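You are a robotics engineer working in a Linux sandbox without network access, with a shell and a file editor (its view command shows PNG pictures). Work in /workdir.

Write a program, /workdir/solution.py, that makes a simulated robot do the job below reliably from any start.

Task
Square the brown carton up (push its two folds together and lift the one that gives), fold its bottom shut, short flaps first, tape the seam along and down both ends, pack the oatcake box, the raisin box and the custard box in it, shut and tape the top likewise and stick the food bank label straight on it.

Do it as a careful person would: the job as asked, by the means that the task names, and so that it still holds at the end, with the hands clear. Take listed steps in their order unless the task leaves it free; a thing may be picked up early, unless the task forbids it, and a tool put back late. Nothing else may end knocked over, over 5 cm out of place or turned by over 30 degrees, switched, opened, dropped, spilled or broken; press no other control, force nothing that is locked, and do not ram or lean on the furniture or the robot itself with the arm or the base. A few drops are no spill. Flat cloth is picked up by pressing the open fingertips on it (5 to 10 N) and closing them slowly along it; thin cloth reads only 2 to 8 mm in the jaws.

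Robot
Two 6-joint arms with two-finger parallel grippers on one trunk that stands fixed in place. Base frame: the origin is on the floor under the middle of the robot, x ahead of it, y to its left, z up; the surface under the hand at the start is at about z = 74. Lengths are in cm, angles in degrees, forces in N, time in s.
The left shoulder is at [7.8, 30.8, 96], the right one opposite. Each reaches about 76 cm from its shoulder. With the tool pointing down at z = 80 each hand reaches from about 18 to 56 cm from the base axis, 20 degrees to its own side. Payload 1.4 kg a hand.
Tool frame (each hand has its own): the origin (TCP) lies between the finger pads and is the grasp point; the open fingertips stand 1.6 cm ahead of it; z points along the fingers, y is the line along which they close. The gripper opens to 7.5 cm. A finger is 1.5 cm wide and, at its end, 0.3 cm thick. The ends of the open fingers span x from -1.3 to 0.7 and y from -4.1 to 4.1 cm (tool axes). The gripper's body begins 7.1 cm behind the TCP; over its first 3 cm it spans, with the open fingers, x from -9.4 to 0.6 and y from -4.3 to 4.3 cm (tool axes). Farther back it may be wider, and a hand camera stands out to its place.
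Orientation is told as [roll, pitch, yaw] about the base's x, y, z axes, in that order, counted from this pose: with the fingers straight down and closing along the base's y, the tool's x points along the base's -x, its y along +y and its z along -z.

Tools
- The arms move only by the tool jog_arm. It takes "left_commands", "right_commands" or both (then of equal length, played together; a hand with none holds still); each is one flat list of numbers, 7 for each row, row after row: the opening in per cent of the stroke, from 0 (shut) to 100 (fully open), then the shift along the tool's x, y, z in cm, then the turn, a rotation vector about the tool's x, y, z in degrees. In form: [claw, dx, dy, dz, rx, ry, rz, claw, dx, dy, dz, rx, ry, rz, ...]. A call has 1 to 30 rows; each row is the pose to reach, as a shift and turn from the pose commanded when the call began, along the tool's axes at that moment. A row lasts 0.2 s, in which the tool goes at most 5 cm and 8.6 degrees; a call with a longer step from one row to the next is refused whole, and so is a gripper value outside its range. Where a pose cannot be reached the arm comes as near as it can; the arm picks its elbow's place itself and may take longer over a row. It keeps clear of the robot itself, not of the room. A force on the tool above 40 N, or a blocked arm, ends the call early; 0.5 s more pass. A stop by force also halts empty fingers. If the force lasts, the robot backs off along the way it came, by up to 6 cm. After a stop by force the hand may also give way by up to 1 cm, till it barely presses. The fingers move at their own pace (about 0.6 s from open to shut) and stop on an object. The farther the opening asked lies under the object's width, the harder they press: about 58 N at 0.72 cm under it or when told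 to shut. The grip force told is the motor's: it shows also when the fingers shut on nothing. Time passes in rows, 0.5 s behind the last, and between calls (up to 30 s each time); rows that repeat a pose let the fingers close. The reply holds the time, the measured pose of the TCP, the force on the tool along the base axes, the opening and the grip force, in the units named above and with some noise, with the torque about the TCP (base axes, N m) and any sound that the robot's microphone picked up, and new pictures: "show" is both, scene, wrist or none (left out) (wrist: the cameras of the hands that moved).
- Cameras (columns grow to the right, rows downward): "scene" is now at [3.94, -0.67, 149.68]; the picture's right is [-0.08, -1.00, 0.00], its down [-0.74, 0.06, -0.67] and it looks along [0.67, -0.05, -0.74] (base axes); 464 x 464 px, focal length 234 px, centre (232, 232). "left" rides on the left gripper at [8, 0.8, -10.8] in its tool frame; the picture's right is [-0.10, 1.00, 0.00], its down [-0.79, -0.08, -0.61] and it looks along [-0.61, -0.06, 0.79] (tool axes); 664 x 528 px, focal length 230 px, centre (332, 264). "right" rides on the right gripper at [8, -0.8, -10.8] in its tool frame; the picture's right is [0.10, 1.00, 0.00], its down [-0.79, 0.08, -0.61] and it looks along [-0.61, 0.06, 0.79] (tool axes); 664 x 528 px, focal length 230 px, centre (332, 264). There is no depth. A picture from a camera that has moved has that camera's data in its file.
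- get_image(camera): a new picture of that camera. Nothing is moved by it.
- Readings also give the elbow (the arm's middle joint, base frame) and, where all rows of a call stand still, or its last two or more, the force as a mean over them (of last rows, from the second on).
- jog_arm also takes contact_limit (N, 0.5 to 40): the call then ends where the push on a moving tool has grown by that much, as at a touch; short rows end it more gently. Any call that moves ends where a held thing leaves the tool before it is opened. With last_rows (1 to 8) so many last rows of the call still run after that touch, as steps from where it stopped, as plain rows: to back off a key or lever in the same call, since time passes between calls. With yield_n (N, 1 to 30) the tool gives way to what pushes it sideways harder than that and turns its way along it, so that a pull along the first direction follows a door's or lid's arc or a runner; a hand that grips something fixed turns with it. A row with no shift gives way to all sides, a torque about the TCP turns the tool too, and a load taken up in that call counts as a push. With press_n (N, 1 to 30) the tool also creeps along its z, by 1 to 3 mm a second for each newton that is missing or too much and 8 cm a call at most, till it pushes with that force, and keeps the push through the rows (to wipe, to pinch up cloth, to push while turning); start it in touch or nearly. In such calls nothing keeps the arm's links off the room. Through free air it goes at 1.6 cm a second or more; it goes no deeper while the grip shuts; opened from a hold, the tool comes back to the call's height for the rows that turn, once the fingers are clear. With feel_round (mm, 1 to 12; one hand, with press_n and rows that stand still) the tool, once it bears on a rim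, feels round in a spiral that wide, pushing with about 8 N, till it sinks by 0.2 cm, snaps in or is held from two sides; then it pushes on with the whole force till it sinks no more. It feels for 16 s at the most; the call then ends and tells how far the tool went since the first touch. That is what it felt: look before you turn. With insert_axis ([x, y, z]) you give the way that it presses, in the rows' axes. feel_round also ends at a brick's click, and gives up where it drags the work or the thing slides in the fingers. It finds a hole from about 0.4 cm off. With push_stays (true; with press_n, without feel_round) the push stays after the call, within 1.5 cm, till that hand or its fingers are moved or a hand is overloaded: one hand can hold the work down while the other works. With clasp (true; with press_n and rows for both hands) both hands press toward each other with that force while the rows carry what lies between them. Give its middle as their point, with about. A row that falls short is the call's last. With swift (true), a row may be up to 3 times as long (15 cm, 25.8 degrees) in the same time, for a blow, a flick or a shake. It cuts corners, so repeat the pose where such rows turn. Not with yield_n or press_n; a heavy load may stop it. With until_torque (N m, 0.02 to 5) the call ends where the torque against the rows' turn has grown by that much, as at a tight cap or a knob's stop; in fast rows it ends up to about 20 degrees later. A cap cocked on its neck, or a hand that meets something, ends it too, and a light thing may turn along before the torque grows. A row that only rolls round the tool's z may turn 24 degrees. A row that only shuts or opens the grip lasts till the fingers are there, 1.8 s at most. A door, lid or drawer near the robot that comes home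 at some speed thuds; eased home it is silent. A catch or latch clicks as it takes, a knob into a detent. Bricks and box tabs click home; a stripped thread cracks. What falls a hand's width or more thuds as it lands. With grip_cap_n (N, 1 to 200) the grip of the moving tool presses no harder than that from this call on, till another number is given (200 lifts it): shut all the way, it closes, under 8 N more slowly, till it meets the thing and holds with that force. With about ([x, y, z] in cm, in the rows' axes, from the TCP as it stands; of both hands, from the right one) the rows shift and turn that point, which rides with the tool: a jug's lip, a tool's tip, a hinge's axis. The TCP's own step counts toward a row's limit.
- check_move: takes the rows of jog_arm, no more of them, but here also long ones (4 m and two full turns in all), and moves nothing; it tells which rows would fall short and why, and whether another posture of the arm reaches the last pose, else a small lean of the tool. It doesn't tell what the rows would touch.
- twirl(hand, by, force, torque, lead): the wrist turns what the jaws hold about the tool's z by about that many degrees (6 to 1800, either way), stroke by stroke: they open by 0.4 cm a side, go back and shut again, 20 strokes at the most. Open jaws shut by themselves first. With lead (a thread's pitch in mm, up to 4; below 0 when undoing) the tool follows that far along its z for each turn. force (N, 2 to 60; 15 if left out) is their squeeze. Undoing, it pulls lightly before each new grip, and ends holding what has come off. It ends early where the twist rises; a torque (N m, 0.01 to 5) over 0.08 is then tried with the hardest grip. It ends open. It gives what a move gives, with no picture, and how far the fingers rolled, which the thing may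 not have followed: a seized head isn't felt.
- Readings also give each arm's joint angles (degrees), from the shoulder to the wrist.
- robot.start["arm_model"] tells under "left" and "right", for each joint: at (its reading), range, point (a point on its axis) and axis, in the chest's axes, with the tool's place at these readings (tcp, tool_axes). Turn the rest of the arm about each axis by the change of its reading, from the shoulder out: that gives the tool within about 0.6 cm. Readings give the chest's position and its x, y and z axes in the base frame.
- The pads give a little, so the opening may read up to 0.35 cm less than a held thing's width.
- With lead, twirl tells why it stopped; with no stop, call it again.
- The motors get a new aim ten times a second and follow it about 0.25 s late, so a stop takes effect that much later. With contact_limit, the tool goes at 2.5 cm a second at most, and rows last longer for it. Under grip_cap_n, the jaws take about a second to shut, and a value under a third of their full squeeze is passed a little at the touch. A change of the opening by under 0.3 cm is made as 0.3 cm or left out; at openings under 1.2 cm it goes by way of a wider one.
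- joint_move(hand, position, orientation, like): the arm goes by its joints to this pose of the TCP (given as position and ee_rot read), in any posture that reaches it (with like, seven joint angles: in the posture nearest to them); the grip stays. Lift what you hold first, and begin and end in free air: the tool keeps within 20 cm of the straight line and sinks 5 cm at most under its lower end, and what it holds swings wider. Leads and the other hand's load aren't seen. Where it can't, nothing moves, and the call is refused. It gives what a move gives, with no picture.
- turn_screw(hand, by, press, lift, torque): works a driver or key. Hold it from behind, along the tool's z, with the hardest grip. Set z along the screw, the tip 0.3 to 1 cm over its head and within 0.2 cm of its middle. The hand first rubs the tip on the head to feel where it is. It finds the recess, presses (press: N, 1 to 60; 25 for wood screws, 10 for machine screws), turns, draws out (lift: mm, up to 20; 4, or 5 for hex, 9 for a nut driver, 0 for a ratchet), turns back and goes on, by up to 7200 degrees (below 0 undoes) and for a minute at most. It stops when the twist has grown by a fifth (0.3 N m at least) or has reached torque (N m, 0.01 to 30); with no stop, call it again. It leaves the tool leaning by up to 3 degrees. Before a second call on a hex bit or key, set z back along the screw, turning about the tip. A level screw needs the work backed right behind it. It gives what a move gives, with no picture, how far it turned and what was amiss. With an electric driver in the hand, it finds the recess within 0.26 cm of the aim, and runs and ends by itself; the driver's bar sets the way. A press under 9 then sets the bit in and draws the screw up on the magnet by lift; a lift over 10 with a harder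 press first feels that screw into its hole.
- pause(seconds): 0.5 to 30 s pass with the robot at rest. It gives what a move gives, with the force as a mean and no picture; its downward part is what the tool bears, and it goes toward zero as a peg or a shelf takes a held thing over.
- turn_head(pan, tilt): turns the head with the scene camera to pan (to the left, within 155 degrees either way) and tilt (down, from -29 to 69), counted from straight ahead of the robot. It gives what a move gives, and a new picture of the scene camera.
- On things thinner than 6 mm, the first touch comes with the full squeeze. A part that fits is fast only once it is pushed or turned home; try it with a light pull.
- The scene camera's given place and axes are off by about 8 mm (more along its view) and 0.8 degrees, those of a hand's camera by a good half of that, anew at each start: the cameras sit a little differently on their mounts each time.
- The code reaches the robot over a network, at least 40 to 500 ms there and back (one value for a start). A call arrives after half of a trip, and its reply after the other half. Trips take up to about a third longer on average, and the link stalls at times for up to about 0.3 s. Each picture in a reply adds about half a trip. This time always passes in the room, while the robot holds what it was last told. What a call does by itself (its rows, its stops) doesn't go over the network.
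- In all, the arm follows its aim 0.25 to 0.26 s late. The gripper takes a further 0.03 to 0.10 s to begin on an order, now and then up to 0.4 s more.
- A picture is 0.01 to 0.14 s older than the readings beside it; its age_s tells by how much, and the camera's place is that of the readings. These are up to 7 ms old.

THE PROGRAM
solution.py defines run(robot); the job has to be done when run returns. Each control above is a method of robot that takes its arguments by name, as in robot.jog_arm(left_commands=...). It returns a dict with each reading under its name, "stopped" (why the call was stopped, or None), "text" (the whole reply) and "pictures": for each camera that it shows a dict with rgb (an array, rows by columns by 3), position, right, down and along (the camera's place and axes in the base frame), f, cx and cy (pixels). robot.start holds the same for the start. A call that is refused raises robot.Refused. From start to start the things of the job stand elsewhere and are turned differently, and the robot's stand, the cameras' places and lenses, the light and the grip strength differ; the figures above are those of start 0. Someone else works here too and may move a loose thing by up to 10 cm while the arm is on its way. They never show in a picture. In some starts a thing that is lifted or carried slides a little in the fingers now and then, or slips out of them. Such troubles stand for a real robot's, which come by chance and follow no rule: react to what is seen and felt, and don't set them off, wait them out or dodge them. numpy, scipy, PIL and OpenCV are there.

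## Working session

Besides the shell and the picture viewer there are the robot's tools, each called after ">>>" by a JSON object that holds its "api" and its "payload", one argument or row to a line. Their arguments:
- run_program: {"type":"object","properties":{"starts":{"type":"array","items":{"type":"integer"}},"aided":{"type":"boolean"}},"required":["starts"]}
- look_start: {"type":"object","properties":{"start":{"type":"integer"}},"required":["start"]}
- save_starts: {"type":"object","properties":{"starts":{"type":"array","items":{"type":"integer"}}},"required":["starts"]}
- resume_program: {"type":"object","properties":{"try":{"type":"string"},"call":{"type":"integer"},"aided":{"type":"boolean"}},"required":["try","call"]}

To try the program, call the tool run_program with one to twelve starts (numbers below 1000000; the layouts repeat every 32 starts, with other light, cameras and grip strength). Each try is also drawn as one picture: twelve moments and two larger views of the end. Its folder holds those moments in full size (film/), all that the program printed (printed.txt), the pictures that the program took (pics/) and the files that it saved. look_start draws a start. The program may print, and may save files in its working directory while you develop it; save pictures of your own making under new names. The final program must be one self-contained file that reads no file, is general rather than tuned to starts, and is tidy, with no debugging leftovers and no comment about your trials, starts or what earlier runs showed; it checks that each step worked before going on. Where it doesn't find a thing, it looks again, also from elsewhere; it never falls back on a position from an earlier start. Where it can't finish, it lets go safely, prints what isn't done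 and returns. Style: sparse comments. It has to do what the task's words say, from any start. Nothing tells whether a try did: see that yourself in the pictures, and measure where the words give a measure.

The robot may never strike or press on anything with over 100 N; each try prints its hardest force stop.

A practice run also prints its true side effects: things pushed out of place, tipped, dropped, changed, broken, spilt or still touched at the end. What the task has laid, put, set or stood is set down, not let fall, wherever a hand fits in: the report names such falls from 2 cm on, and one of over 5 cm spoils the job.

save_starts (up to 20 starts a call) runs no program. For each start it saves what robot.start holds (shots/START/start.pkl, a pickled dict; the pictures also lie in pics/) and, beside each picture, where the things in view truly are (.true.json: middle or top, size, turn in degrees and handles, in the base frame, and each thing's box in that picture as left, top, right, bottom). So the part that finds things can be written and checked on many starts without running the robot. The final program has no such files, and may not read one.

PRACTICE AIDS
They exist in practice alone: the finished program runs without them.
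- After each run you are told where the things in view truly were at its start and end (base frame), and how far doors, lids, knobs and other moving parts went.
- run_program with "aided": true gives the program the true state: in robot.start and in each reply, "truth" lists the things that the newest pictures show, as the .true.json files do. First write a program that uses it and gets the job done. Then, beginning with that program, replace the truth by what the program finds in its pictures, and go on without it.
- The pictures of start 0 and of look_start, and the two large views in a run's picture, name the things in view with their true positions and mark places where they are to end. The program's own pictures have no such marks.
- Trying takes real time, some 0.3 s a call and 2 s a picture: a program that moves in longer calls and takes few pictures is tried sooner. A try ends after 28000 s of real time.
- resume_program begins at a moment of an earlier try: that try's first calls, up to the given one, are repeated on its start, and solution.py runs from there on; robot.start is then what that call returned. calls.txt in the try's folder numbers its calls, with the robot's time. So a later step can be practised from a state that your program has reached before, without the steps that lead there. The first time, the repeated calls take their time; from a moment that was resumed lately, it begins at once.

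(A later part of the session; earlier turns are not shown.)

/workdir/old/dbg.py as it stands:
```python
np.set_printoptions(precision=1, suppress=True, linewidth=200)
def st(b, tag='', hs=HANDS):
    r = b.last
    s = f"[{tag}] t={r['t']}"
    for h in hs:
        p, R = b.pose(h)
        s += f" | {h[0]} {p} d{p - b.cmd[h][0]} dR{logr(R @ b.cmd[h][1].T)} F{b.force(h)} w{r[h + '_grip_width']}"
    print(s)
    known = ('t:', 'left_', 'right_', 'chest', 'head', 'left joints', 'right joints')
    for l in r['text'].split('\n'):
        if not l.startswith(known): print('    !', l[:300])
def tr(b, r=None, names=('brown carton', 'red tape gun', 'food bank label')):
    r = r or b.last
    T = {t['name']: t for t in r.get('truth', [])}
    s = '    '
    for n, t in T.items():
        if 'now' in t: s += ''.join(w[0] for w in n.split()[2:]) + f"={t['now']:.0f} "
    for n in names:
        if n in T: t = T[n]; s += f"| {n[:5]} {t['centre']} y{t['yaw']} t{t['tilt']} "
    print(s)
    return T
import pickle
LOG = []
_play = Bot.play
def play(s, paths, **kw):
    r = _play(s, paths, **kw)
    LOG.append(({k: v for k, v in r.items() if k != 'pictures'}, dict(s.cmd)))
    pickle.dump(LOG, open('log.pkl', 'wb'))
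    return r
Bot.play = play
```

```bash
cd /workdir && ls && ls src && cat src/kin.py src/bot.py src/dbg.py mk.py
```

```text
__pycache__
dry.py
dry2.py
mk.py
mk.sh
old
pics
runs
shots
solution.py
src
start0
tmp
v.py
bot.py
core0.py
dbg.py
exp1.py
exp10.py
exp11.py
exp12.py
exp13.py
exp14.py
exp2.py
exp3.py
exp4.py
exp5.py
exp6.py
exp7.py
exp8.py
exp9.py
gunlib.py
kin.py
tiplib.py
import cv2
import numpy as np
from scipy.spatial.transform import Rotation as Rot

X, Y, Z = np.eye(3)
DOWN = np.diag([-1.0, 1.0, -1.0])


def A(*v):
    return np.array(v, float)


def norm(v):
    return float(np.linalg.norm(v))


def unit(v):
    return np.asarray(v, float) / norm(v)


def sin(a):
    return np.sin(np.radians(a))


def cos(a):
    return np.cos(np.radians(a))


def wrap(a, period=360):
    return (a + period / 2) % period - period / 2


def heading(v):
    return float(np.degrees(np.arctan2(v[1], v[0])))


def rotv(v):
    return cv2.Rodrigues(np.radians(np.asarray(v, float)))[0]


def logr(R):
    return Rot.from_matrix(R).as_rotvec(degrees=True)


def rpy(r, p, y):
    return rotv(Z * y) @ rotv(Y * p) @ rotv(X * r) @ DOWN


def to_rpy(R):
    return Rot.from_matrix(R @ DOWN).as_euler('xyz', degrees=True)


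def frame(z, x):
    z = unit(z)
    x = unit(x - z * np.dot(x, z))
    return np.column_stack([x, np.cross(z, x), z])


def lean(way, tilt, roll=0):
    """Fingers tilted from straight down toward a heading, then rolled."""
    return rotv(Z * way) @ rotv(-Y * tilt) @ rotv(Z * roll) @ DOWN


# ---------------------------------------------------------------- arm model

SIDE = {'left': 1, 'right': -1}
UPPER, FORE, BEND, WRIST, HAND, CRANK = 26.4, 25.22, 13.76, 7.4, 16.55, 4.45
LIMITS = np.array([[-148, 173], [-88, 118], [16, 175], [-88, 88], [2, 178], [-118, 118]], float)
STIFFNESS = A(80, 80, 80, 10, 10, 10)
FRICTION = A(0.33, 0.52, 0.55, 0.6, 0.52, 0.35)


def ik(hand, p, R):
    """Joint angles for a TCP pose, and their least distance from a limit."""
    s, z = SIDE[hand], R[:, 2]
    w = p - CRANK * R[:, 0] - HAND * z - A(6, 30 * s, 96)
    az = np.arctan2(w[1], w[0])
    e, n = A(np.cos(az), np.sin(az), 0), A(-np.sin(az), np.cos(az), 0)
    side = np.arcsin(np.clip(z @ n, -1, 1))
    pitch = (np.arctan2(z @ e, z[2]) + 0.5) % (2 * np.pi) - 0.5
    r = np.hypot(w[0], w[1]) - 2 - WRIST * np.sin(pitch)
    v = w[2] - WRIST * np.cos(pitch)
    c = (r * r + v * v - UPPER ** 2 - FORE ** 2) / (2 * UPPER * FORE)
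    elbow = np.arccos(np.clip(c, -1, 1))
    shoulder = np.arctan2(r, v) - np.arctan2(FORE * np.sin(elbow), UPPER + FORE * np.cos(elbow))
    x0 = np.cos(pitch) * e - np.sin(pitch) * Z
    roll = np.arctan2(R[:, 0] @ np.cross(z, x0), R[:, 0] @ x0)
    q = np.degrees([-s * az, shoulder, elbow, pitch - shoulder - elbow, s * side, -s * roll])
    q += [0, 0, BEND, -BEND, 90, 0]
    return q, min((q - LIMITS[:, 0]).min(), (LIMITS[:, 1] - q).min()) + min(0, (1 - c) * 200)


def chain(hand, q):
    """TCP pose, and a point and the axis of each joint."""
    s = SIDE[hand]
    e, n = A(cos(q[0]), -s * sin(q[0]), 0), A(s * sin(q[0]), cos(q[0]), 0)
    pitch, side, roll = q[1] + q[2] + q[3], s * (q[4] - 90), -s * q[5]
    p0 = A(6, 30 * s, 96)
    p1 = p0 + 2 * e
    p2 = p1 + UPPER * (sin(q[1]) * e + cos(q[1]) * Z)
    p3 = p2 + FORE * (sin(q[1] + q[2] - BEND) * e + cos(q[1] + q[2] - BEND) * Z)
    d = sin(pitch) * e + cos(pitch) * Z
    p4 = p3 + WRIST * d
    z, x0 = cos(side) * d + sin(side) * n, cos(pitch) * e - sin(pitch) * Z
    x = cos(roll) * x0 + sin(roll) * np.cross(z, x0)
    R = np.column_stack([x, np.cross(z, x), z])
    return p4 + CRANK * x + HAND * z, R, np.array([p0, p1, p2, p3, p4, p4]), np.array([-s * Z, n, n, n, -s * x0, -s * z])


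def fk(hand, q):
    return chain(hand, q)[:2]


def give(hand, q, point, force):
    """Degrees by which the joints must be aimed further to exert a force at a point."""
    points, axes = chain(hand, q)[2:]
    return np.degrees(np.cross(axes, point - points) @ force / 100 / STIFFNESS)


# ---------------------------------------------------------------- motion

HANDS = ('left', 'right')
TCP, TIP = A(0, 0, 0), A(-0.1, 0, 1.6)


class Aim:
    """Where the tool point `at` is to be, the tool's axes, the force it exerts and the grip."""

    def __init__(self, p, R, at=TIP, f=(0, 0, 0), grip=None):
        self.p, self.R, self.at, self.f, self.grip = A(*p), R, A(*at), A(*f), grip

    def point(self, at):
        return self.p + self.R @ (at - self.at)

    def but(self, by=(0, 0, 0), **changes):
        aim = Aim(**{**vars(self), **changes})
        aim.p = aim.p + A(*by)
        return aim

    def joints(self, hand):
        return ik(hand, self.point(TCP), self.R)


class Arm:
    def __init__(self, hand, reading):
        self.hand, self.load = hand, None
        self.grip = 100 if reading[hand + '_grip_width'] > 7 else 0
        self.read(reading)
        self.settle()

    def read(self, reading):
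        hand = self.hand
        self.p, self.R = A(*reading[hand + '_position']), rpy(*reading[hand + '_ee_rot'])
        self.force, self.width = A(*reading[hand + '_force']), reading[hand + '_grip_width']

    def settle(self):
        self.sent = self.p, self.R
        self.aim = Aim(self.p, self.R, TCP, grip=self.grip)
        self.q, self.play, self.trim = self.aim.joints(self.hand)[0], np.zeros(6), np.zeros(6)

    def point(self, at=TIP):
        return self.p + self.R @ at

    def command(self, aim):
        """The pose to ask for, so that the soft joints come to rest at the aim."""
        q = aim.joints(self.hand)[0]
        self.play = np.clip(self.play + (q - self.q) / 0.12, -1, 1)
        self.trim = self.trim * np.exp(-norm(q - self.q) / 40)
        self.q, self.aim, self.grip = q, aim, aim.grip
        ask = q + self.play * FRICTION + self.trim + give(self.hand, q, aim.p, aim.f)
        if self.load:
            ask += give(self.hand, q, aim.point(self.load[1]), self.load[0] * Z)
        return fk(self.hand, np.clip(ask, LIMITS[:, 0] + 0.7, LIMITS[:, 1] - 0.7))


def between(hand, a, b, t, swing):
    f = a.f + (b.f - a.f) * t
    if swing:
        qa, qb = a.joints(hand)[0], b.joints(hand)[0]
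        p, R = fk(hand, qa + (qb - qa) * t)
        return Aim(p + R @ b.at, R, b.at, f, b.grip)
    start = a.point(b.at)
    return Aim(start + (b.p - start) * t, a.R @ rotv(logr(a.R.T @ b.R) * t), b.at, f, b.grip)


def span(a, b, step, turn):
    return max(norm(b[0] - a[0]) / step, norm(logr(a[1].T @ b[1])) / turn)


class Body:
    def __init__(self, robot):
        self.robot, self.last = robot, robot.start
        self.arm = {hand: Arm(hand, robot.start) for hand in HANDS}
        self.left, self.right = self.arm['left'], self.arm['right']

    def take(self, reply):
        self.last = reply
        for arm in self.arm.values():
            arm.read(reply)
        return reply

    def move(self, left=None, right=None, step=4.0, turn=7.5, hold=0, swing=False, **options):
        """Runs the hands through their aims together; False if the robot stopped short."""
        ways = {h: list(w) if isinstance(w, (list, tuple)) else [w]
                for h, w in zip(HANDS, (left, right)) if w is not None}
        rows = {h: [] for h in ways}
        for k in range(max(map(len, ways.values()))):
            legs, count = {}, 1
            for h, way in ways.items():
                a, b = self.arm[h].aim, way[min(k, len(way) - 1)]
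                b = b.but(grip=a.grip) if b.grip is None else b
                poses = [between(h, a, b, t, swing) for t in np.linspace(0, 1, 5 if swing else 2)]
                poses = [(m.point(TCP), m.R) for m in poses]
                length = sum(span(p, q, step, turn) for p, q in zip(poses, poses[1:]))
                legs[h], count = (a, b), max(count, int(np.ceil(max(length, norm(b.f - a.f) / 2.5))))
            for i in range(1, count + 1):
                for h, (a, b) in legs.items():
                    rows[h].append((*self.arm[h].command(between(h, a, b, i / count, swing)), b.grip))
        return self.play({h: r + r[-1:] * hold for h, r in rows.items()}, **options)

    def play(self, rows, **options):
        queue, at = [], {h: self.arm[h].sent for h in rows}
        for row in zip(*rows.values()):
            row = dict(zip(rows, row))
            count = int(max(span(at[h], row[h], 4.9, 8.4) for h in row)) + 1
            for t in np.arange(1, count + 1) / count:
                queue.append({h: (at[h][0] + (p - at[h][0]) * t, at[h][1] @ rotv(logr(at[h][1].T @ R) * t), grip)
                              for h, (p, R, grip) in row.items()})
            at = row
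        for i in range(0, len(queue), 30):
            part, commands = queue[i:i + 30], {}
            for h in rows:
                p, R = self.arm[h].sent
                commands[h + '_commands'] = [float(v) for row in part for v in
                                             (row[h][2], *(R.T @ (row[h][0] - p)), *logr(R.T @ row[h][1]))]
                self.arm[h].sent = part[-1][h][:2]
            reply = self.take(self.robot.jog_arm(**commands, **options))
            if reply['stopped'] or 'out of reach' in reply['text']:
                for h in HANDS if reply['stopped'] else rows:
                    self.arm[h].settle()
                return False
        return True

    def steady(self, *hands, within=0.15, tries=3):
        """Trims the joints of hands in free air until the readings meet the aims."""
        for _ in range(tries):
            rows = {}
            for h in hands:
                arm = self.arm[h]
                if norm(arm.point(arm.aim.at) - arm.aim.p) > within:
                    error = arm.q - ik(h, arm.p, arm.R)[0]
                    off = np.abs(error) > 0.1
                    arm.trim = arm.trim + np.where(off & (arm.play * error > 0), np.clip(error, -3, 3), 0)
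                    arm.play = np.where(off, np.sign(error), arm.play)
                    rows[h] = [(*arm.command(arm.aim), arm.grip)]
            if not rows or not self.play(rows):
                break

import pickle, base64, sys
np.set_printoptions(precision=1, suppress=True, linewidth=200)
LOG = []
KNOWN = ('t:', 'left_', 'right_', 'chest', 'head', 'left joints', 'right joints', 'stops so far')
def truth(b):
    return {t['name']: t for t in b.last.get('truth', [])}
def say(b, tag='', names=('brown carton',), hands=HANDS):
    s = f"[{tag}] t{b.last['t']:.0f}"
    for h in hands:
        a = b.arm[h]; p = a.point(a.aim.at)
        s += f" {h[0].upper()}{p} e{p - a.aim.p} F{a.force.round().astype(int)}"
    T = truth(b)
    s += ' ' + ' '.join(''.join(w[0] for w in n.split()[2:]) + f"={t['now']:.0f}" for n, t in sorted(T.items()) if 'now' in t and abs(t['now']) > 0.5)
    for n in names:
        if n in T: t = T[n]; s += f" |{n[:5]} {t['centre']} y{t['yaw']:.0f} t{t['tilt']}"
    print(s.replace('  ', ' '))
_play = Body.play
def play(s, rows, **kw):
    for h, r in rows.items():
        q, m = s.arm[h].aim.joints(h)
        if m < 0: print('UNREACHABLE', h, s.arm[h].aim.p, q.round(), round(m, 1))
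    ok = _play(s, rows, **kw)
    for l in s.last['text'].split('\n'):
        if l and not l.startswith(KNOWN): print('   !', l[:220])
    LOG.append(({k: v for k, v in s.last.items() if k != 'pictures'}, {h: a.sent for h, a in s.arm.items()}))
    pickle.dump(LOG, open('log.pkl', 'wb'))
    return ok
Body.play = play
def checkpoint(b, tag):
    st = {k: v for k, v in vars(b).items() if k not in ('robot', 'last')}
    def plain(v):
        if isinstance(v, dict): return {k: plain(x) for k, x in v.items()}
        if isinstance(v, (list, tuple)): return type(v)(plain(x) for x in v)
        if type(v).__name__ in globals() and hasattr(v, '__dict__'): return {'__class': type(v).__name__, **plain(vars(v))}
        return v
    pickle.dump((b.last['t'], plain(st), {k: v for k, v in b.last.items() if k != 'pictures'}), open(f'ck_{tag}.pkl', 'wb'))
def restore(b):
    def build(v):
            d = {k: build(x) for k, x in v.items() if k != '__class'}
            if '__class' in v:
                o = object.__new__(globals()[v['__class']]); o.__dict__.update(d); return o
            return d
        if isinstance(v, (list, tuple)): return type(v)(build(x) for x in v)
        return v
    vars(b).update(build(pickle.loads(base64.b64decode(RESUME))[1]))
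    b.left, b.right = b.arm['left'], b.arm['right']
    b.take(b.robot.start)
import sys,glob,os,pickle,base64,subprocess
os.chdir('/workdir'); a=sys.argv[1:]; extra="RESUME = None\n"
if '@' in a[-1]:
    run,tag=a.pop().split('@'); d=[r for r in sorted(glob.glob('runs/*')) if os.path.basename(r).startswith(run)][0]
    raw=open(f'{d}/ck_{tag}.pkl','rb').read(); t=pickle.loads(raw)[0]
    calls=[l.split() for l in open(d+'/calls.txt') if l[0].isdigit()]
    n=min(calls,key=lambda c:abs(float(c[1])-t)); print('resume',os.path.basename(d),'call',n,t)
    extra=f"RESUME = {base64.b64encode(raw).decode()!r}\nSTAGE = {tag!r}\n"
open('solution.py','w').write(''.join(open(f'src/{f}.py').read() for f in ['kin','bot','dbg']+a)+extra)
subprocess.run(['python3','-m','py_compile','solution.py']); subprocess.run(['date'])
```

```bash
cd /workdir && cat src/exp10.py src/exp13.py src/exp14.py dry.py v.py; cat tmp/gk.py
```

```text
def run(robot):
    b = Body(robot)
    cx, cy = 47.0, -7.5
    ex = cx - 12.6
    RL = lean(0, 50, -90)
    at = A(-0.1, -0.3 * np.sign(RL[2, 1]), 1.6)
    RR = rotv([48, 0, 0]) @ lean(0, 5)
    L = lambda x, z, f=(0, 0, 0): Aim((x, cy - 1.5, z), RL, at, f=f, grip=0)
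    R = lambda y, z, f=(0, 0, 0): Aim((ex + 2.5, y, z), RR, f=f, grip=0)
    H = lambda z, f=(0, 0, 0): Aim((cx + 1, cy - 9.5, z), lean(0, 10), f=f, grip=0)
    yr = cy - 26.35
    b.move(L(ex - 1.5, 82), H(84), swing=True); say(b, 'over')
    b.move(L(ex - 1.5, 73.6), H(74.8), step=1); say(b, 'down')
    zl, zh = b.left.point(at)[2], b.right.point()[2]
    b.move(L(ex - 1.5, zl), H(zh, (0, 0, -12)), step=1); say(b, 'hold')
    b.move(L(ex + 1.5, zl), step=0.5, show='wrist'); say(b, 'edge')
    x0 = b.left.point(at)[0]
    b.move(L(x0 + 3, zl), step=0.5, show='wrist'); say(b, 'edge2')
    for dz in (0.3, 0.55, 0.15):
        b.move([L(x0 - 1.2, zl + dz + 0.4), L(x0 - 0.4, zl + dz)], step=0.5); say(b, 'near')
        b.steady('left', within=0.12); say(b, 'steady')
        b.move(L(x0 + 2.5, zl + dz), step=0.5, show='wrist'); say(b, 'in')
        x = b.left.point(at)[0]
        if 0.3 < x - x0 < 1.8: break
    b.move(L(x, zl + 0.3, (4, 0, -20)), step=0.5, show='wrist'); say(b, 'pin')
    b.move(right=[H(zh), H(80), R(yr - 2, 80)]); b.move(right=R(yr - 2, 73.7), step=1); say(b, 'down')
    zr = b.right.point()[2]
    b.move(right=[R(yr - 2, zr + 0.3), R(yr + 1.5, zr + 0.3)], step=0.6); say(b, 'touch')
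    y = b.right.point()[1]
    b.__dict__.update(v=(x, y, zl, zr)); checkpoint(b, 'pin')
    for th in (3, 10, 20, 30, 45, 60):
        if not b.move(right=R(y + 15 * (1 - cos(th)), zr + 15 * sin(th), (0, 6, 1)), step=0.8, show='both' if th == 60 else 'none'): break
        say(b, th)
    b.move(right=[R(y + 15 * (1 - cos(t)) - 1, zr + 15 * sin(t)) for t in (45, 30, 15)] + [R(y - 4, zr + 3)], step=1.5); say(b, 'off')
    b.move(L(x - 3, 77), step=1, show='scene'); say(b, 'off')
def run(robot):
    b = Body(robot); restore(b)
    def hand(h, c, beta, yaw, out=0, f=0):
        a, s = 32, SIDE[h]
        W = rotv(Z * yaw); n = -s * Y; d = A(sin(beta), 0, cos(beta))
        R = W @ frame(n * cos(a) + d * sin(a), s * (d * cos(a) - n * sin(a)))
        return Aim(c - W @ n * (11.5 + out), R, f=W @ n * f + Z * (f > 0) * 0.75, grip=100)
    both = lambda *a, **k: (hand('left', *a, **k), hand('right', *a, **k))
    c = A(50.5, -7.9, 82.2)
    b.move(b.left.aim.but((-2, 12, 10)), b.right.aim.but((0, -6, 6)))
    b.move(hand('left', c + Z * 8, 120, -3, 4), hand('right', c + Z * 8, 120, -3, 12), swing=True); say(b, 'over')
    b.move(hand('left', c, 107, -3, 0), hand('right', c - Z * 0.8, 107, -3, 8.5), show='scene'); b.steady('left', 'right'); say(b, 'near')
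    b.move(hand('left', c, 107, -3, -1.5), hand('right', c - Z * 0.8, 107, -3, 5), step=1, show='scene'); say(b, 'touch')
    b.move(*both(c, 107, -3, -0.7), step=1, show='scene'); say(b, 'square')
    w = (norm(b.left.point() - b.right.point())) / 2 - 11.5
    b.move(*both(c, 107, -3, w, 8), show='scene'); say(b, 'clasp')
    c2 = A(43, -6, 90.5)
    b.move(*both(A(48, -7.5, 87), 110, -3, w, 8), step=2, show='scene'); say(b, 'lift')
    b.w = w; checkpoint(b, 'lift')
    for k in range(1, 9):
        t = min(1, k / 4)
        b.move(*both(A(48, -7.5, 87) * (1 - t) + c2 * t, 110 + k * 85 / 8, -3, w, 8), step=1, turn=3.5, show='scene'); say(b, k)
    b.move(*both(c2 - Z * 3.8, 195, -3, w, 8), step=1, show='scene'); say(b, 'down')
    b.move(*both(c2 - Z * 3.8, 195, -3, w, 0), step=1)
    b.move(*both(c2 - Z * 3.8, 190, -3, 4, 0), step=1, show='scene'); say(b, 'off')
    checkpoint(b, 'stand')
def run(robot):
    b = Body(robot); restore(b)
    def hand(h, c, yaw, out=0, f=0, spin=0):
        a, s, beta = 30, SIDE[h], 150
        W = rotv(Z * yaw); n = -s * Y; d = A(sin(beta), 0, cos(beta))
        R = W @ frame(n * cos(a) + d * sin(a), -X) @ rotv(-Z * s * (spin - 40))
        return Aim(c - W @ n * (11.3 + out), R, f=W @ n * f + Z * (f > 0) * 0.5, grip=0)
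    both = lambda *a, **k: (hand('left', *a, **k), hand('right', *a, **k))
    c = A(48.5, -9.1, 83.0)
    b.move(b.left.aim.but((-2, 12, 10)), b.right.aim.but((0, -10, 0))); b.take(robot.pause(seconds=3)); say(b, 'free')
    b.move(*both(c + Z * 8, -3, 7), swing=True); say(b, 'over')
    b.move(hand('left', c - Z * 0.6, -3, 3), hand('right', c + Z * 0.6, -3, 5)); b.steady('left', 'right'); say(b, 'near')
    b.move(hand('left', c - Z * 0.6, -3, -0.7), hand('right', c + Z * 0.6, -3, -0.7), step=0.7, show='scene'); say(b, 'touch')
    w = (norm(b.left.point() - b.right.point())) / 2 - 11.3
    b.move(*both(c, -3, w, 5), show='scene'); say(b, 'clasp')
    b.move(*both(c - X * 4 + Z * 0.5, -3, w, 5), step=1); say(b, 'back')
    c2 = A(44, -8, 93)
    b.move(*both(c2, -3, w, 5), step=1.5, show='scene'); say(b, 'lift')
    b.take(robot.pause(seconds=6)); say(b, 'wait')
    for spin in (25, 50, 75, 100):
        b.move(*both(c2, -3, w, 5, spin), turn=4, show='scene'); say(b, spin)
    b.move(*both(c2 - Z * 4.2, -3, w, 5, 100), step=1, show='scene'); say(b, 'down')
    b.move(*both(c2 - Z * 4.2, -3, w, 0, 100), step=1)
    b.move(*both(c2 - Z * 4.2, -3, 4, 0, 100), step=1, show='scene'); say(b, 'off')
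    checkpoint(b, 'stand')
import sys,pickle,json,os,base64,importlib.util,numpy as np
os.chdir('/workdir/tmp')
spec=importlib.util.spec_from_file_location('sol','/workdir/solution.py'); S=importlib.util.module_from_spec(spec); spec.loader.exec_module(S)
class Mock:
    class Refused(Exception): pass
    def __init__(s,n):
        s.start=pickle.load(open(f'/workdir/shots/{n}/start.pkl','rb'))
        T={}
        for c in ['scene','left','right']:
            for t in json.load(open(f'/workdir/shots/{n}/pics/000_{c}.true.json'))['things']: T[t['name']]=t
        s.start['truth']=list(T.values())
        s.r=dict(s.start)
        if S.RESUME:
            _,st,last=pickle.loads(base64.b64decode(S.RESUME)); s.start=dict(s.start,**last); s.r=dict(s.start)
            for h in S.HANDS: p,R=st['arm'][h]['sent']; s.r[h+'_position']=list(p); s.r[h+'_ee_rot']=list(S.to_rpy(R))
        s.r['text']='t: 0'
    def jog_arm(s,**k):
        s.r=dict(s.r); n=0
        for h in ('left','right'):
            rows=k.get(h+'_commands')
            if rows:
                a=np.array(rows).reshape(-1,7); n=len(a); p=np.array(s.r[h+'_position']); R=S.rpy(*s.r[h+'_ee_rot'])
                s.r[h+'_position']=list(p+R@a[-1,1:4]); s.r[h+'_ee_rot']=list(S.to_rpy(R@S.rotv(a[-1,4:])))
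        s.r['t']=round(s.r['t']+n*.2+.7,1)
        return s.r
    def __getattr__(s,k): return lambda **kw: s.r
_cmd=S.Arm.command; worst={}
def cmd(s,aim):
    q,m=aim.joints(s.hand)
    if m<worst.get(s.hand,(3,))[0]: worst[s.hand]=(m,aim.p.round(1),q.round())
    return _cmd(s,aim)
S.Arm.command=cmd
_p=S._play
def p2(s,rows,**k):
    for h,w in worst.items(): print('MARGIN',h,round(w[0],1),w[1],w[2],'t',s.last['t'])
    worst.clear(); return _p(s,rows,**k)
S._play=p2
m=Mock(int(sys.argv[1])); S.run(m); print('MARGIN end t',m.r['t'])
import sys,glob,os; sys.path.insert(0,'/workdir/tmp')
from PIL import Image, ImageDraw
# usage: v.py run cols pic[:x0,y0,x1,y1[:scale]] ...   (run = number or 'L')
runs=sorted(glob.glob('/workdir/runs/*'))
ims=[]
def rd(a): return runs[-1] if a=='L' else [r for r in runs if os.path.basename(r).startswith(a)][0]
d=rd(sys.argv[1]); cols=int(sys.argv[2])
for a in sys.argv[3:]:
    p=a.split(':')
    for f in sorted(glob.glob(f'{d}/pics/{p[0]}*.png') or glob.glob(f'{d}/{p[0]}*.png')):
        im=Image.open(f).convert('RGB')
        if len(p)>1 and p[1]: im=im.crop(tuple(map(int,p[1].split(','))))
        if len(p)>2: k=float(p[2]); im=im.resize((int(im.width*k),int(im.height*k)),Image.LANCZOS)
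        ImageDraw.Draw(im).text((3,3),os.path.basename(f)[:-4],fill=(255,255,0)); ims.append(im)
w=max(i.width for i in ims);h=max(i.height for i in ims)
M=Image.new('RGB',(w*min(cols,len(ims)),h*((len(ims)+cols-1)//cols)))
for k,im in enumerate(ims): M.paste(im,((k%cols)*w,(k//cols)*h))
M.save('/workdir/tmp/m.png'); print(M.size)
import sys,json; sys.path.insert(0,'src')
from kin import *
np.set_printoptions(precision=0,suppress=True,linewidth=200)
def truth(n):
    T={}
    for c in ['left','right','scene']:
        for t in json.load(open(f'/workdir/shots/{n}/pics/000_{c}.true.json'))['things']: T[t['name']]=t
    return T
if __name__=='__main__':
  for n in range(32):
    T=truth(n); g=T.get('red tape gun'); c=T['brown carton']
    if not g: print(n,'nogun'); continue
    a=np.radians(g['yaw']+10); xg=A(np.cos(a),np.sin(a),0); p=A(*g['handles'][0])+2*xg
    s=f"{n:2d} c{A(*c['centre'][:2])} {c['yaw']:4.0f} h{p[:2]} {g['yaw']:4.0f} |"
    for sg in (1,-1):
        for gam in (90,60,45,30):
            z=np.cos(np.radians(gam))*xg-np.sin(np.radians(gam))*Z
            q,m=ik('right',p,frame(z,sg*(xg+Z*(gam<90))))
            s+=f" {m:4.0f}"
        s+=' |'
    print(s)
```

View /workdir/start0/pics/000_scene.png

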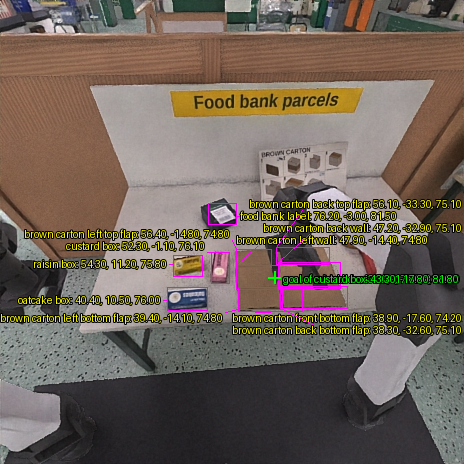

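```bash
cd /workdir && ls runs; ls runs/029*/ runs/029*/pics; cat runs/029*/printed.txt; cat shots/12/pics/000_scene.true.json | head -c 5000
```

```text
003_start2
004_start13
005_start13
006_start13
007_start13
008_start13
009_start13
010_start13
011_start13
012_start13
013_start13
014_start3
015_start13
016_start13
017_start13
018_start3
019_start3
020_start3
021_start3
021_start45
022_start3
023_start3
024_start3
025_start3
026_start3
027_start3
028_start3
029_start3
030_start3
031_start3
runs/029_start3/:
calls.txt
ck_stand.pkl
film
film.png
log.pkl
pics
printed.txt
solution.py

runs/029_start3/pics:
058_scene.json
058_scene.png
062_scene.json
062_scene.png
063_scene.json
063_scene.png
064_scene.json
064_scene.png
065_scene.json
065_scene.png
066_scene.json
066_scene.png
067_scene.json
067_scene.png
068_scene.json
068_scene.png
070_scene.json
070_scene.png
[over] t166 L[51.2 7.7 90.6] e[-0.1 0.2 0.4] F[0 0 2] R[ 48.9 -31.4 89.4] e[-0.3 -0. -0.8] F[-4 5 2] bbf=-1 bw=119 lw=61 rbf=1
[near] t170 L[51.1 3.7 82.1] e[-0.  0.1 -0.1] F[ 2 -1 -1] R[ 49.5 -27.9 81.3] e[ 0. -0. -0.1] F[-3 1 1] bbf=-1 bw=119 lw=61 rbf=1
[touch] t172 L[51.1 2.1 82.3] e[0.1 0. 0.1] F[0 1 1] R[ 49.5 -24.4 81.6] e[-0.1 -0.1 0.2] F[ 0 -1 2] bbf=-1 bw=115 lw=65 rbf=1 |brown [50.5, -6.8, 74.2] y-94 t0
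[square] t174 L[51.9 4.1 82.5] e[0.8 1.2 0.3] F[ 1 3 -1] R[ 50.2 -19.3 82.3] e[ 0.2 -0.6 0.1] F[ 1 -3 0] bbf=-1 bw=90 ltf=1 lw=90 rbf=1 |brown [50.8, -7.2, 74.2] y-94 t0
[clasp] t175 L[50.9 3.5 82.6] e[-0.2 -0.3 0.4] F[ 0 5 -1] R[ 49.6 -19.4 82.4] e[-0.3 0.2 0.2] F[-1 -6 -2] bbf=-1 bw=89 ltf=1 lw=91 rbf=1 |brown [50.1, -7.7, 74.2] y-93 t0
[lift] t177 L[48.2 3.8 86.9] e[-0.4 -0.4 -0.1] F[ 3 7 -6] R[ 47.2 -19.1 87.1] e[-0.2 0.1 0.1] F[ 3 -7 -4] bbf=-1 bw=91 ltf=1 lw=89 rbf=1 |brown [46.8, -7.3, 78.7] y-93 t4
[half] t179 L[42.4 3. 92.5] e[-1.2 -2.7 2. ] F[ 1 0 -3] R[ 42. -16.2 90.8] e[-0.3 1.5 0.3] F[-1 1 -3] bbf=-1 bw=104 fbf=1 ltf=2 lw=76 rbf=1
[cone] t181 L[42.8 2.9 92.6] e[-0.8 -2.8 2.1] F[-10 -2 -1] R[ 42.8 -16.1 90.7] e[0.4 1.6 0.2] F[-6 2 1] bbf=-1 bw=119 fbf=1 ltf=2 lw=61 rbf=1
[down] t183 L[43.1 2.8 89. ] e[-0.5 -2.9 2.3] F[0 0 2] R[ 43.5 -16.1 88.1] e[1.1 1.6 1.4] F[ 0 -2 4] bbf=-1 bw=126 fbf=1 ltf=2 lw=54 rbf=1
[off] t186 L[43.8 9.7 86.4] e[-0.  0.2 -0.3] F[ 1 -1 -1] R[ 42.8 -21.8 85.8] e[ 0.7 -0.3 -0.9] F[-4 2 2] bbf=-1 bw=138 fbf=1 ltf=1 lw=42 rbf=1
{"time_s": 0.0, "things": [{"name": "brown carton", "centre": [42.0, -17.5, 74.2], "size": [22.0, 10.1, 0.4], "yaw": -90.0, "tilt": 0, "foot_top_z": [74.0, 74.3]}, {"name": "oatcake box", "centre": [30.9, 6.3, 76.0], "size": [13.0, 5.6, 4.0], "yaw": -97.0, "tilt": 0, "foot_top_z": [74.0, 78.0], "box": [165, 266, 207, 291]}, {"name": "brown carton inside", "top": [37.5, -17.5, 81.8], "size": [20.8, 13.8], "yaw": -90.0}, {"name": "raisin box", "centre": [39.3, 7.3, 75.8], "size": [10.0, 5.4, 3.6], "yaw": -88.0, "tilt": 0, "foot_top_z": [74.0, 77.6], "box": [164, 245, 197, 269]}, {"name": "custard box", "centre": [48.8, 7.8, 76.1], "size": [11.0, 5.5, 4.2], "yaw": -112.0, "tilt": 0, "foot_top_z": [74.0, 78.2], "box": [158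, 223, 193, 245]}, {"name": "food bank label", "centre": [64.0, -5.0, 81.5], "size": [7.6, 11.4, 0.0], "yaw": -90.0, "tilt": 0, "foot_top_z": [81.4, 81.6], "box": [190, 175, 214, 200]}, {"name": "brown carton left bottom flap", "centre": [33.5, -14.0, 74.8], "handles": [[30.5, -16.4, 74.9]], "moves": "turns", "axis": [0.0, -1.0, 0.03], "pivot": [37.3, -14.0, 74.8], "now": 0.0, "shut_open": [90.0, 0.0], "box": [221, 246, 267, 275]}, {"name": "brown carton front bottom flap", "centre": [33.1, -17.5, 74.2], "handles": [[30.1, -13.9, 74.2]], "moves": "turns", "axis": [0.0, 1.0, 0.0], "pivot": [36.9, -17.5, 74.2], "now": 0.0, "shut_open": [90.0, 0.0], "box": [225, 248, 286, 276]}, {"name": "brown carton left wall", "centre": [42.0, -14.0, 74.8], "moves": "turns", "axis": [-1.0, 0.0, 0.0], "pivot": [42.0, -21.5, 74.9], "now": 2.0, "shut_open": [90.0, 0.0], "box": [215, 225, 261, 255]}, {"name": "brown carton back bottom flap", "centre": [33.1, -32.5, 75.1], "handles": [[30.1, -36.1, 75.1]], "moves": "turns", "axis": [0.0, -1.0, 0.0], "pivot": [36.9, -32.5, 75.1], "now": 0.0, "shut_open": [90.0, 0.0], "box": [262, 235, 325, 266]}, {"name": "brown carton back wall", "centre": [42.0, -32.5, 75.1], "moves": "turns", "axis": [-1.0, 0.0, 0.0], "pivot": [42.0, -43.5, 74.9], "now": 178.0, "shut_open": [90.0, 0.0], "box": [253, 213, 317, 247]}, {"name": "brown carton left top flap", "centre": [50.5, -14.0, 74.8], "handles": [[53.5, -14.0, 74.8]], "moves": "turns", "axis": [0.0, 1.0, -0.03], "pivot": [46.7, -14.0, 74.8], "now": 0.0, "shut_open": [90.0, 0.0], "box": [212, 209, 253, 233]}, {"name": "brown carton front top flap", "centre": [50.9, -17.5, 74.2], "handles": [[53.9, -17.5, 74.2]], "moves": "turns", "axis": [0.0, -1.0, 0.0], "pivot": [47.1, -17.5, 74.2], "now": 0.0, "shut_open":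 [90.0, 0.0]}, {"name": "brown carton back top flap", "centre": [50.9, -32.5, 75.1], "handles": [[53.9, -32.5, 75.1]], "moves": "turns", "axis": [0.0, 1.0, 0.0], "pivot": [47.1, -32.5, 75.1], "now": 0.0, "shut_open": [90.0, 0.0], "box": [250, 199, 305, 223]}, {"name": "label feeder", "centre": [66.6, -5.0, 77.7], "size": [12.0, 11.8, 7.5], "yaw": -90.0, "tilt": 0, "foot_top_z": [74.0, 81.5], "box": [184, 170, 219, 206]}, {"name": "red tape gun", "centre": [48.4, -54.6, 76.9], "size": [30.7, 12.5, 5.8], "yaw": 10.0, "tilt": 0, "foot_top_z": [74.0, 79.8], "handles": [[39.5, -57.9, 76.9]], "box": [310, 171, 345, 216]}]}
```

View /workdir/runs/030_start3/film.png

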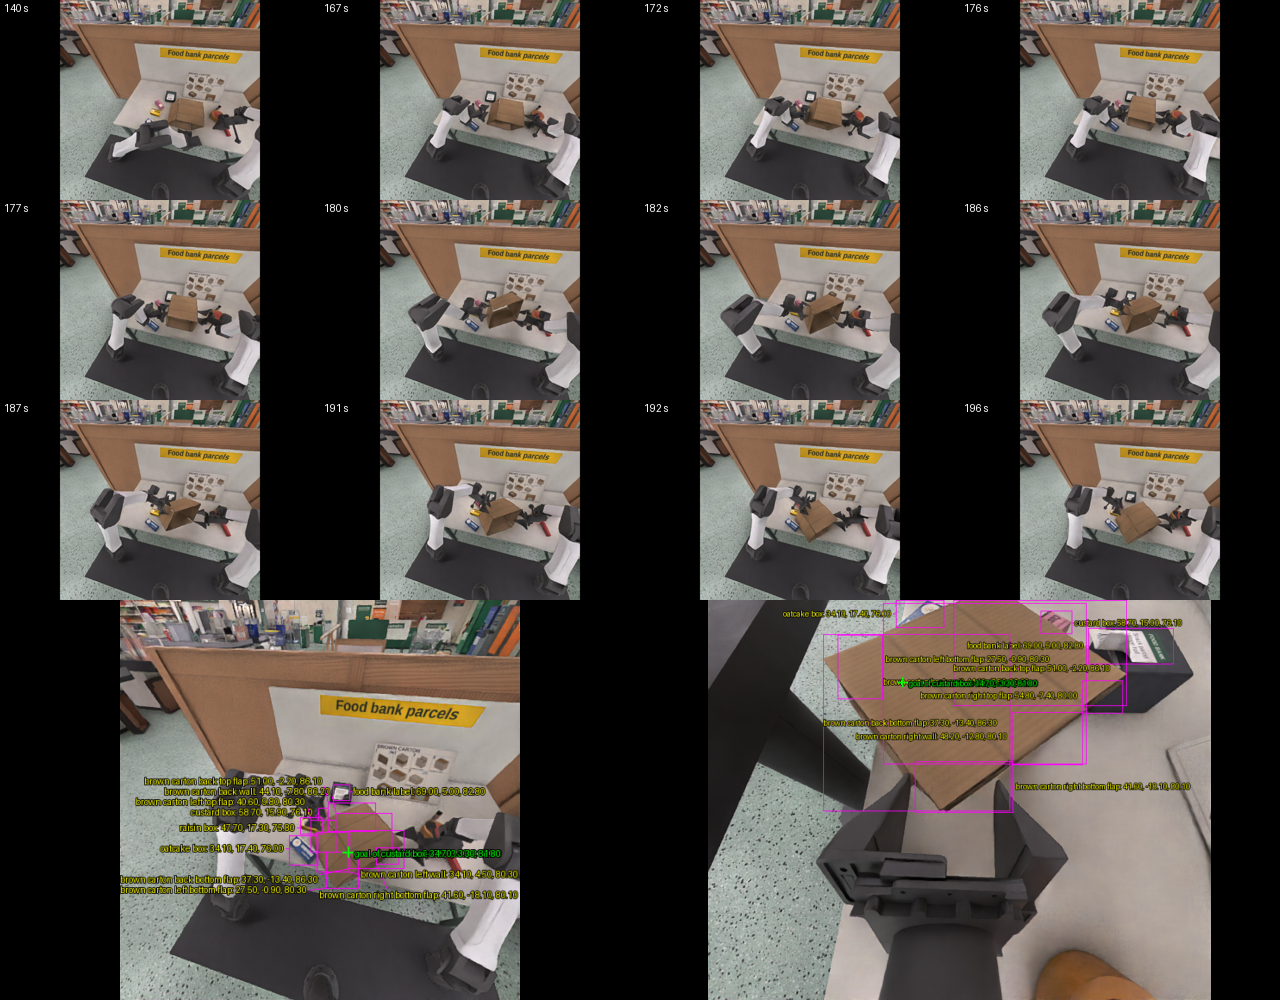

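```bash
cd /workdir && cat runs/030*/printed.txt; ls runs/030*/pics pics tmp; ls runs/030*/film
```

```text
[over] t166 L[51.1 7.7 90.5] e[-0.2 0.1 0.3] F[-2 0 3] R[ 49. -31.4 89.5] e[-0.3 -0. -0.7] F[-3 4 2] bbf=-1 bw=119 lw=61 rbf=1 rw=61 |brown [50.5, -7.9, 74.2] y-93 t0
[near] t170 L[51.  3.6 82.2] e[-0.1 0.  0. ] F[ 3 -1 -5] R[ 49.5 -27.9 81.4] e[ 0. 0. -0.] F[-1 1 0] bbf=-1 bw=119 lw=61 rbf=1 rw=61 |brown [50.5, -7.9, 74.2] y-93 t0
[touch] t172 L[51.1 2. 82.4] e[ 0.1 -0.1 0.2] F[-2 1 3] R[ 49.6 -24.5 81.6] e[-0. -0.1 0.2] F[ 1 -2 1] bbf=-1 bw=115 lw=65 rbf=1 rw=65 |brown [50.5, -6.7, 74.2] y-94 t0
[square] t174 L[51.8 4. 82.5] e[0.7 1.2 0.3] F[ 1 1 -2] R[ 50.1 -19.3 82.3] e[ 0.2 -0.7 0.1] F[ 1 -3 -2] bbf=-1 bw=91 ltf=1 lw=89 rbf=1 rw=89 |brown [50.8, -7.2, 74.2] y-94 t0
[clasp] t176 L[50.9 3.5 82.6] e[-0.2 -0.3 0.4] F[ 3 8 -4] R[ 49.7 -19.4 82.4] e[-0.1 0.2 0.2] F[ 0 -6 -1] bbf=-1 bw=89 ltf=1 lw=91 rbf=1 rw=91 |brown [50.1, -7.7, 74.2] y-93 t0
[lift] t177 L[48.1 3.8 86.8] e[-0.5 -0.4 -0.2] F[ 4 7 -7] R[ 47.4 -19.2 87.1] e[-0. -0.  0.1] F[ 5 -7 -6] bbf=-1 bw=91 ltf=1 lw=89 rbf=1 rw=89 |brown [46.9, -7.4, 78.6] y-92 t4
[1] t179 L[46.8 4.2 87.6] e[-0.6 -0.4 -0.3] F[ 2 7 -4] R[ 46.2 -18.7 88. ] e[0.1 0.1 0.1] F[ 2 -8 -2] bbf=-1 bw=92 ltf=1 lw=88 rbf=1 rw=88 |brown [44.0, -6.8, 79.5] y-91 t15
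[2] t180 L[44.6 2.7 89.8] e[-1.5 -2.3 1.1] F[-1 2 -3] R[ 44.6 -17.2 89. ] e[-0.3 1.3 0.2] F[-2 1 -1] bbf=-1 bw=123 ftf=1 ltf=1 lw=57 rbf=1 rw=57 |brown [43.5, -5.9, 84.6] y-64 t40
[3] t182 L[43.3 2.5 91.4] e[-1.5 -2.8 1.8] F[-2 -1 -3] R[ 43.1 -16.6 90. ] e[-0.6 1.5 0.4] F[-1 0 -3] bbf=-1 bw=130 ftf=1 ltf=1 lw=50 rbf=1 rw=50 |brown [40.1, -4.7, 81.8] y-54 t29
[4] t184 L[42.3 2.9 92.3] e[-1.4 -2.8 1.8] F[-1 0 -3] R[ 42. -16.2 90.8] e[-0.4 1.5 0.3] F[ 1 0 -3] bbf=-1 bw=128 ftf=1 ltf=1 lw=52 rbf=1 rw=52 |brown [40.0, -2.9, 82.2] y-59 t30
[5] t186 L[42.5 2.8 92.7] e[-1.1 -2.9 2.2] F[-4 1 0] R[ 42.2 -16.2 90.9] e[-0.2 1.5 0.4] F[-4 1 0] bbf=-1 bw=128 ftf=1 ltf=1 lw=52 rbf=1 rw=52 |brown [40.7, -2.2, 82.3] y-59 t32
[6] t187 L[42.7 2.9 92.6] e[-0.9 -2.8 2.1] F[-6 0 -1] R[ 42.6 -16.3 90.7] e[0.2 1.4 0.2] F[-1 -1 1] bbf=-1 bw=127 ftf=1 ltf=1 lw=53 rbf=1 rw=53 |brown [40.8, -1.6, 82.2] y-59 t36
[7] t189 L[42.9 2.8 92.7] e[-0.7 -2.9 2.2] F[-1 -1 0] R[ 42.6 -16.2 90.7] e[0.2 1.5 0.2] F[-4 1 1] bbf=-1 bw=126 ftf=1 ltf=1 lw=54 rbf=1 rw=54 |brown [40.7, -1.8, 81.9] y-59 t35
[8] t191 L[43.  2.8 92.5] e[-0.6 -2.9 2. ] F[-9 -1 -1] R[ 42.8 -16.3 90.5] e[ 0.4 1.4 -0. ] F[-7 2 1] bbf=-1 bw=119 ltf=1 lw=61 rbf=1 rw=61 |brown [39.6, -2.3, 79.6] y-58 t21
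[down] t192 L[43.5 2.6 89.5] e[-0.1 -3.1 2.8] F[-2 0 4] R[ 42.8 -16.2 86.7] e[0.4 1.5 0. ] F[-1 -1 2] bbf=-1 bw=110 ftf=2 ltf=1 lw=70 rbf=1 rw=70 |brown [39.3, -0.4, 74.3] y-47 t2
[off] t196 L[43.8 9.5 86.2] e[ 0.  0.1 -0.5] F[ 4 0 -1] R[ 42.9 -21.7 85.6] e[ 0.7 -0.3 -1.1] F[ 2 -1 -1] bbf=-1 btf=1 bw=129 ftf=1 lw=51 rbf=1 rw=51 |brown [38.1, -0.5, 74.2] y-51 t0
pics:

runs/030_start3/pics:
059_scene.json
059_scene.png
063_scene.json
063_scene.png
064_scene.json
064_scene.png
065_scene.json
065_scene.png
066_scene.json
066_scene.png
067_scene.json
067_scene.png
068_scene.json
068_scene.png
069_scene.json
069_scene.png
070_scene.json
070_scene.png
071_scene.json
071_scene.png
072_scene.json
072_scene.png
073_scene.json
073_scene.png
074_scene.json
074_scene.png
075_scene.json
075_scene.png
077_scene.json
077_scene.png

tmp:
ck_lift.pkl
ck_pin.pkl
ck_square.pkl
ck_stand.pkl
flip.py
fr.py
gk.py
gm.py
log.pkl
m.png
m2.png
mont.py
sp.py
t1.py
t2.py
t3.py
00_140s.png
01_167s.png
02_172s.png
03_176s.png
04_177s.png
05_180s.png
06_182s.png
07_186s.png
08_187s.png
09_191s.png
10_192s.png
11_196s.png
```

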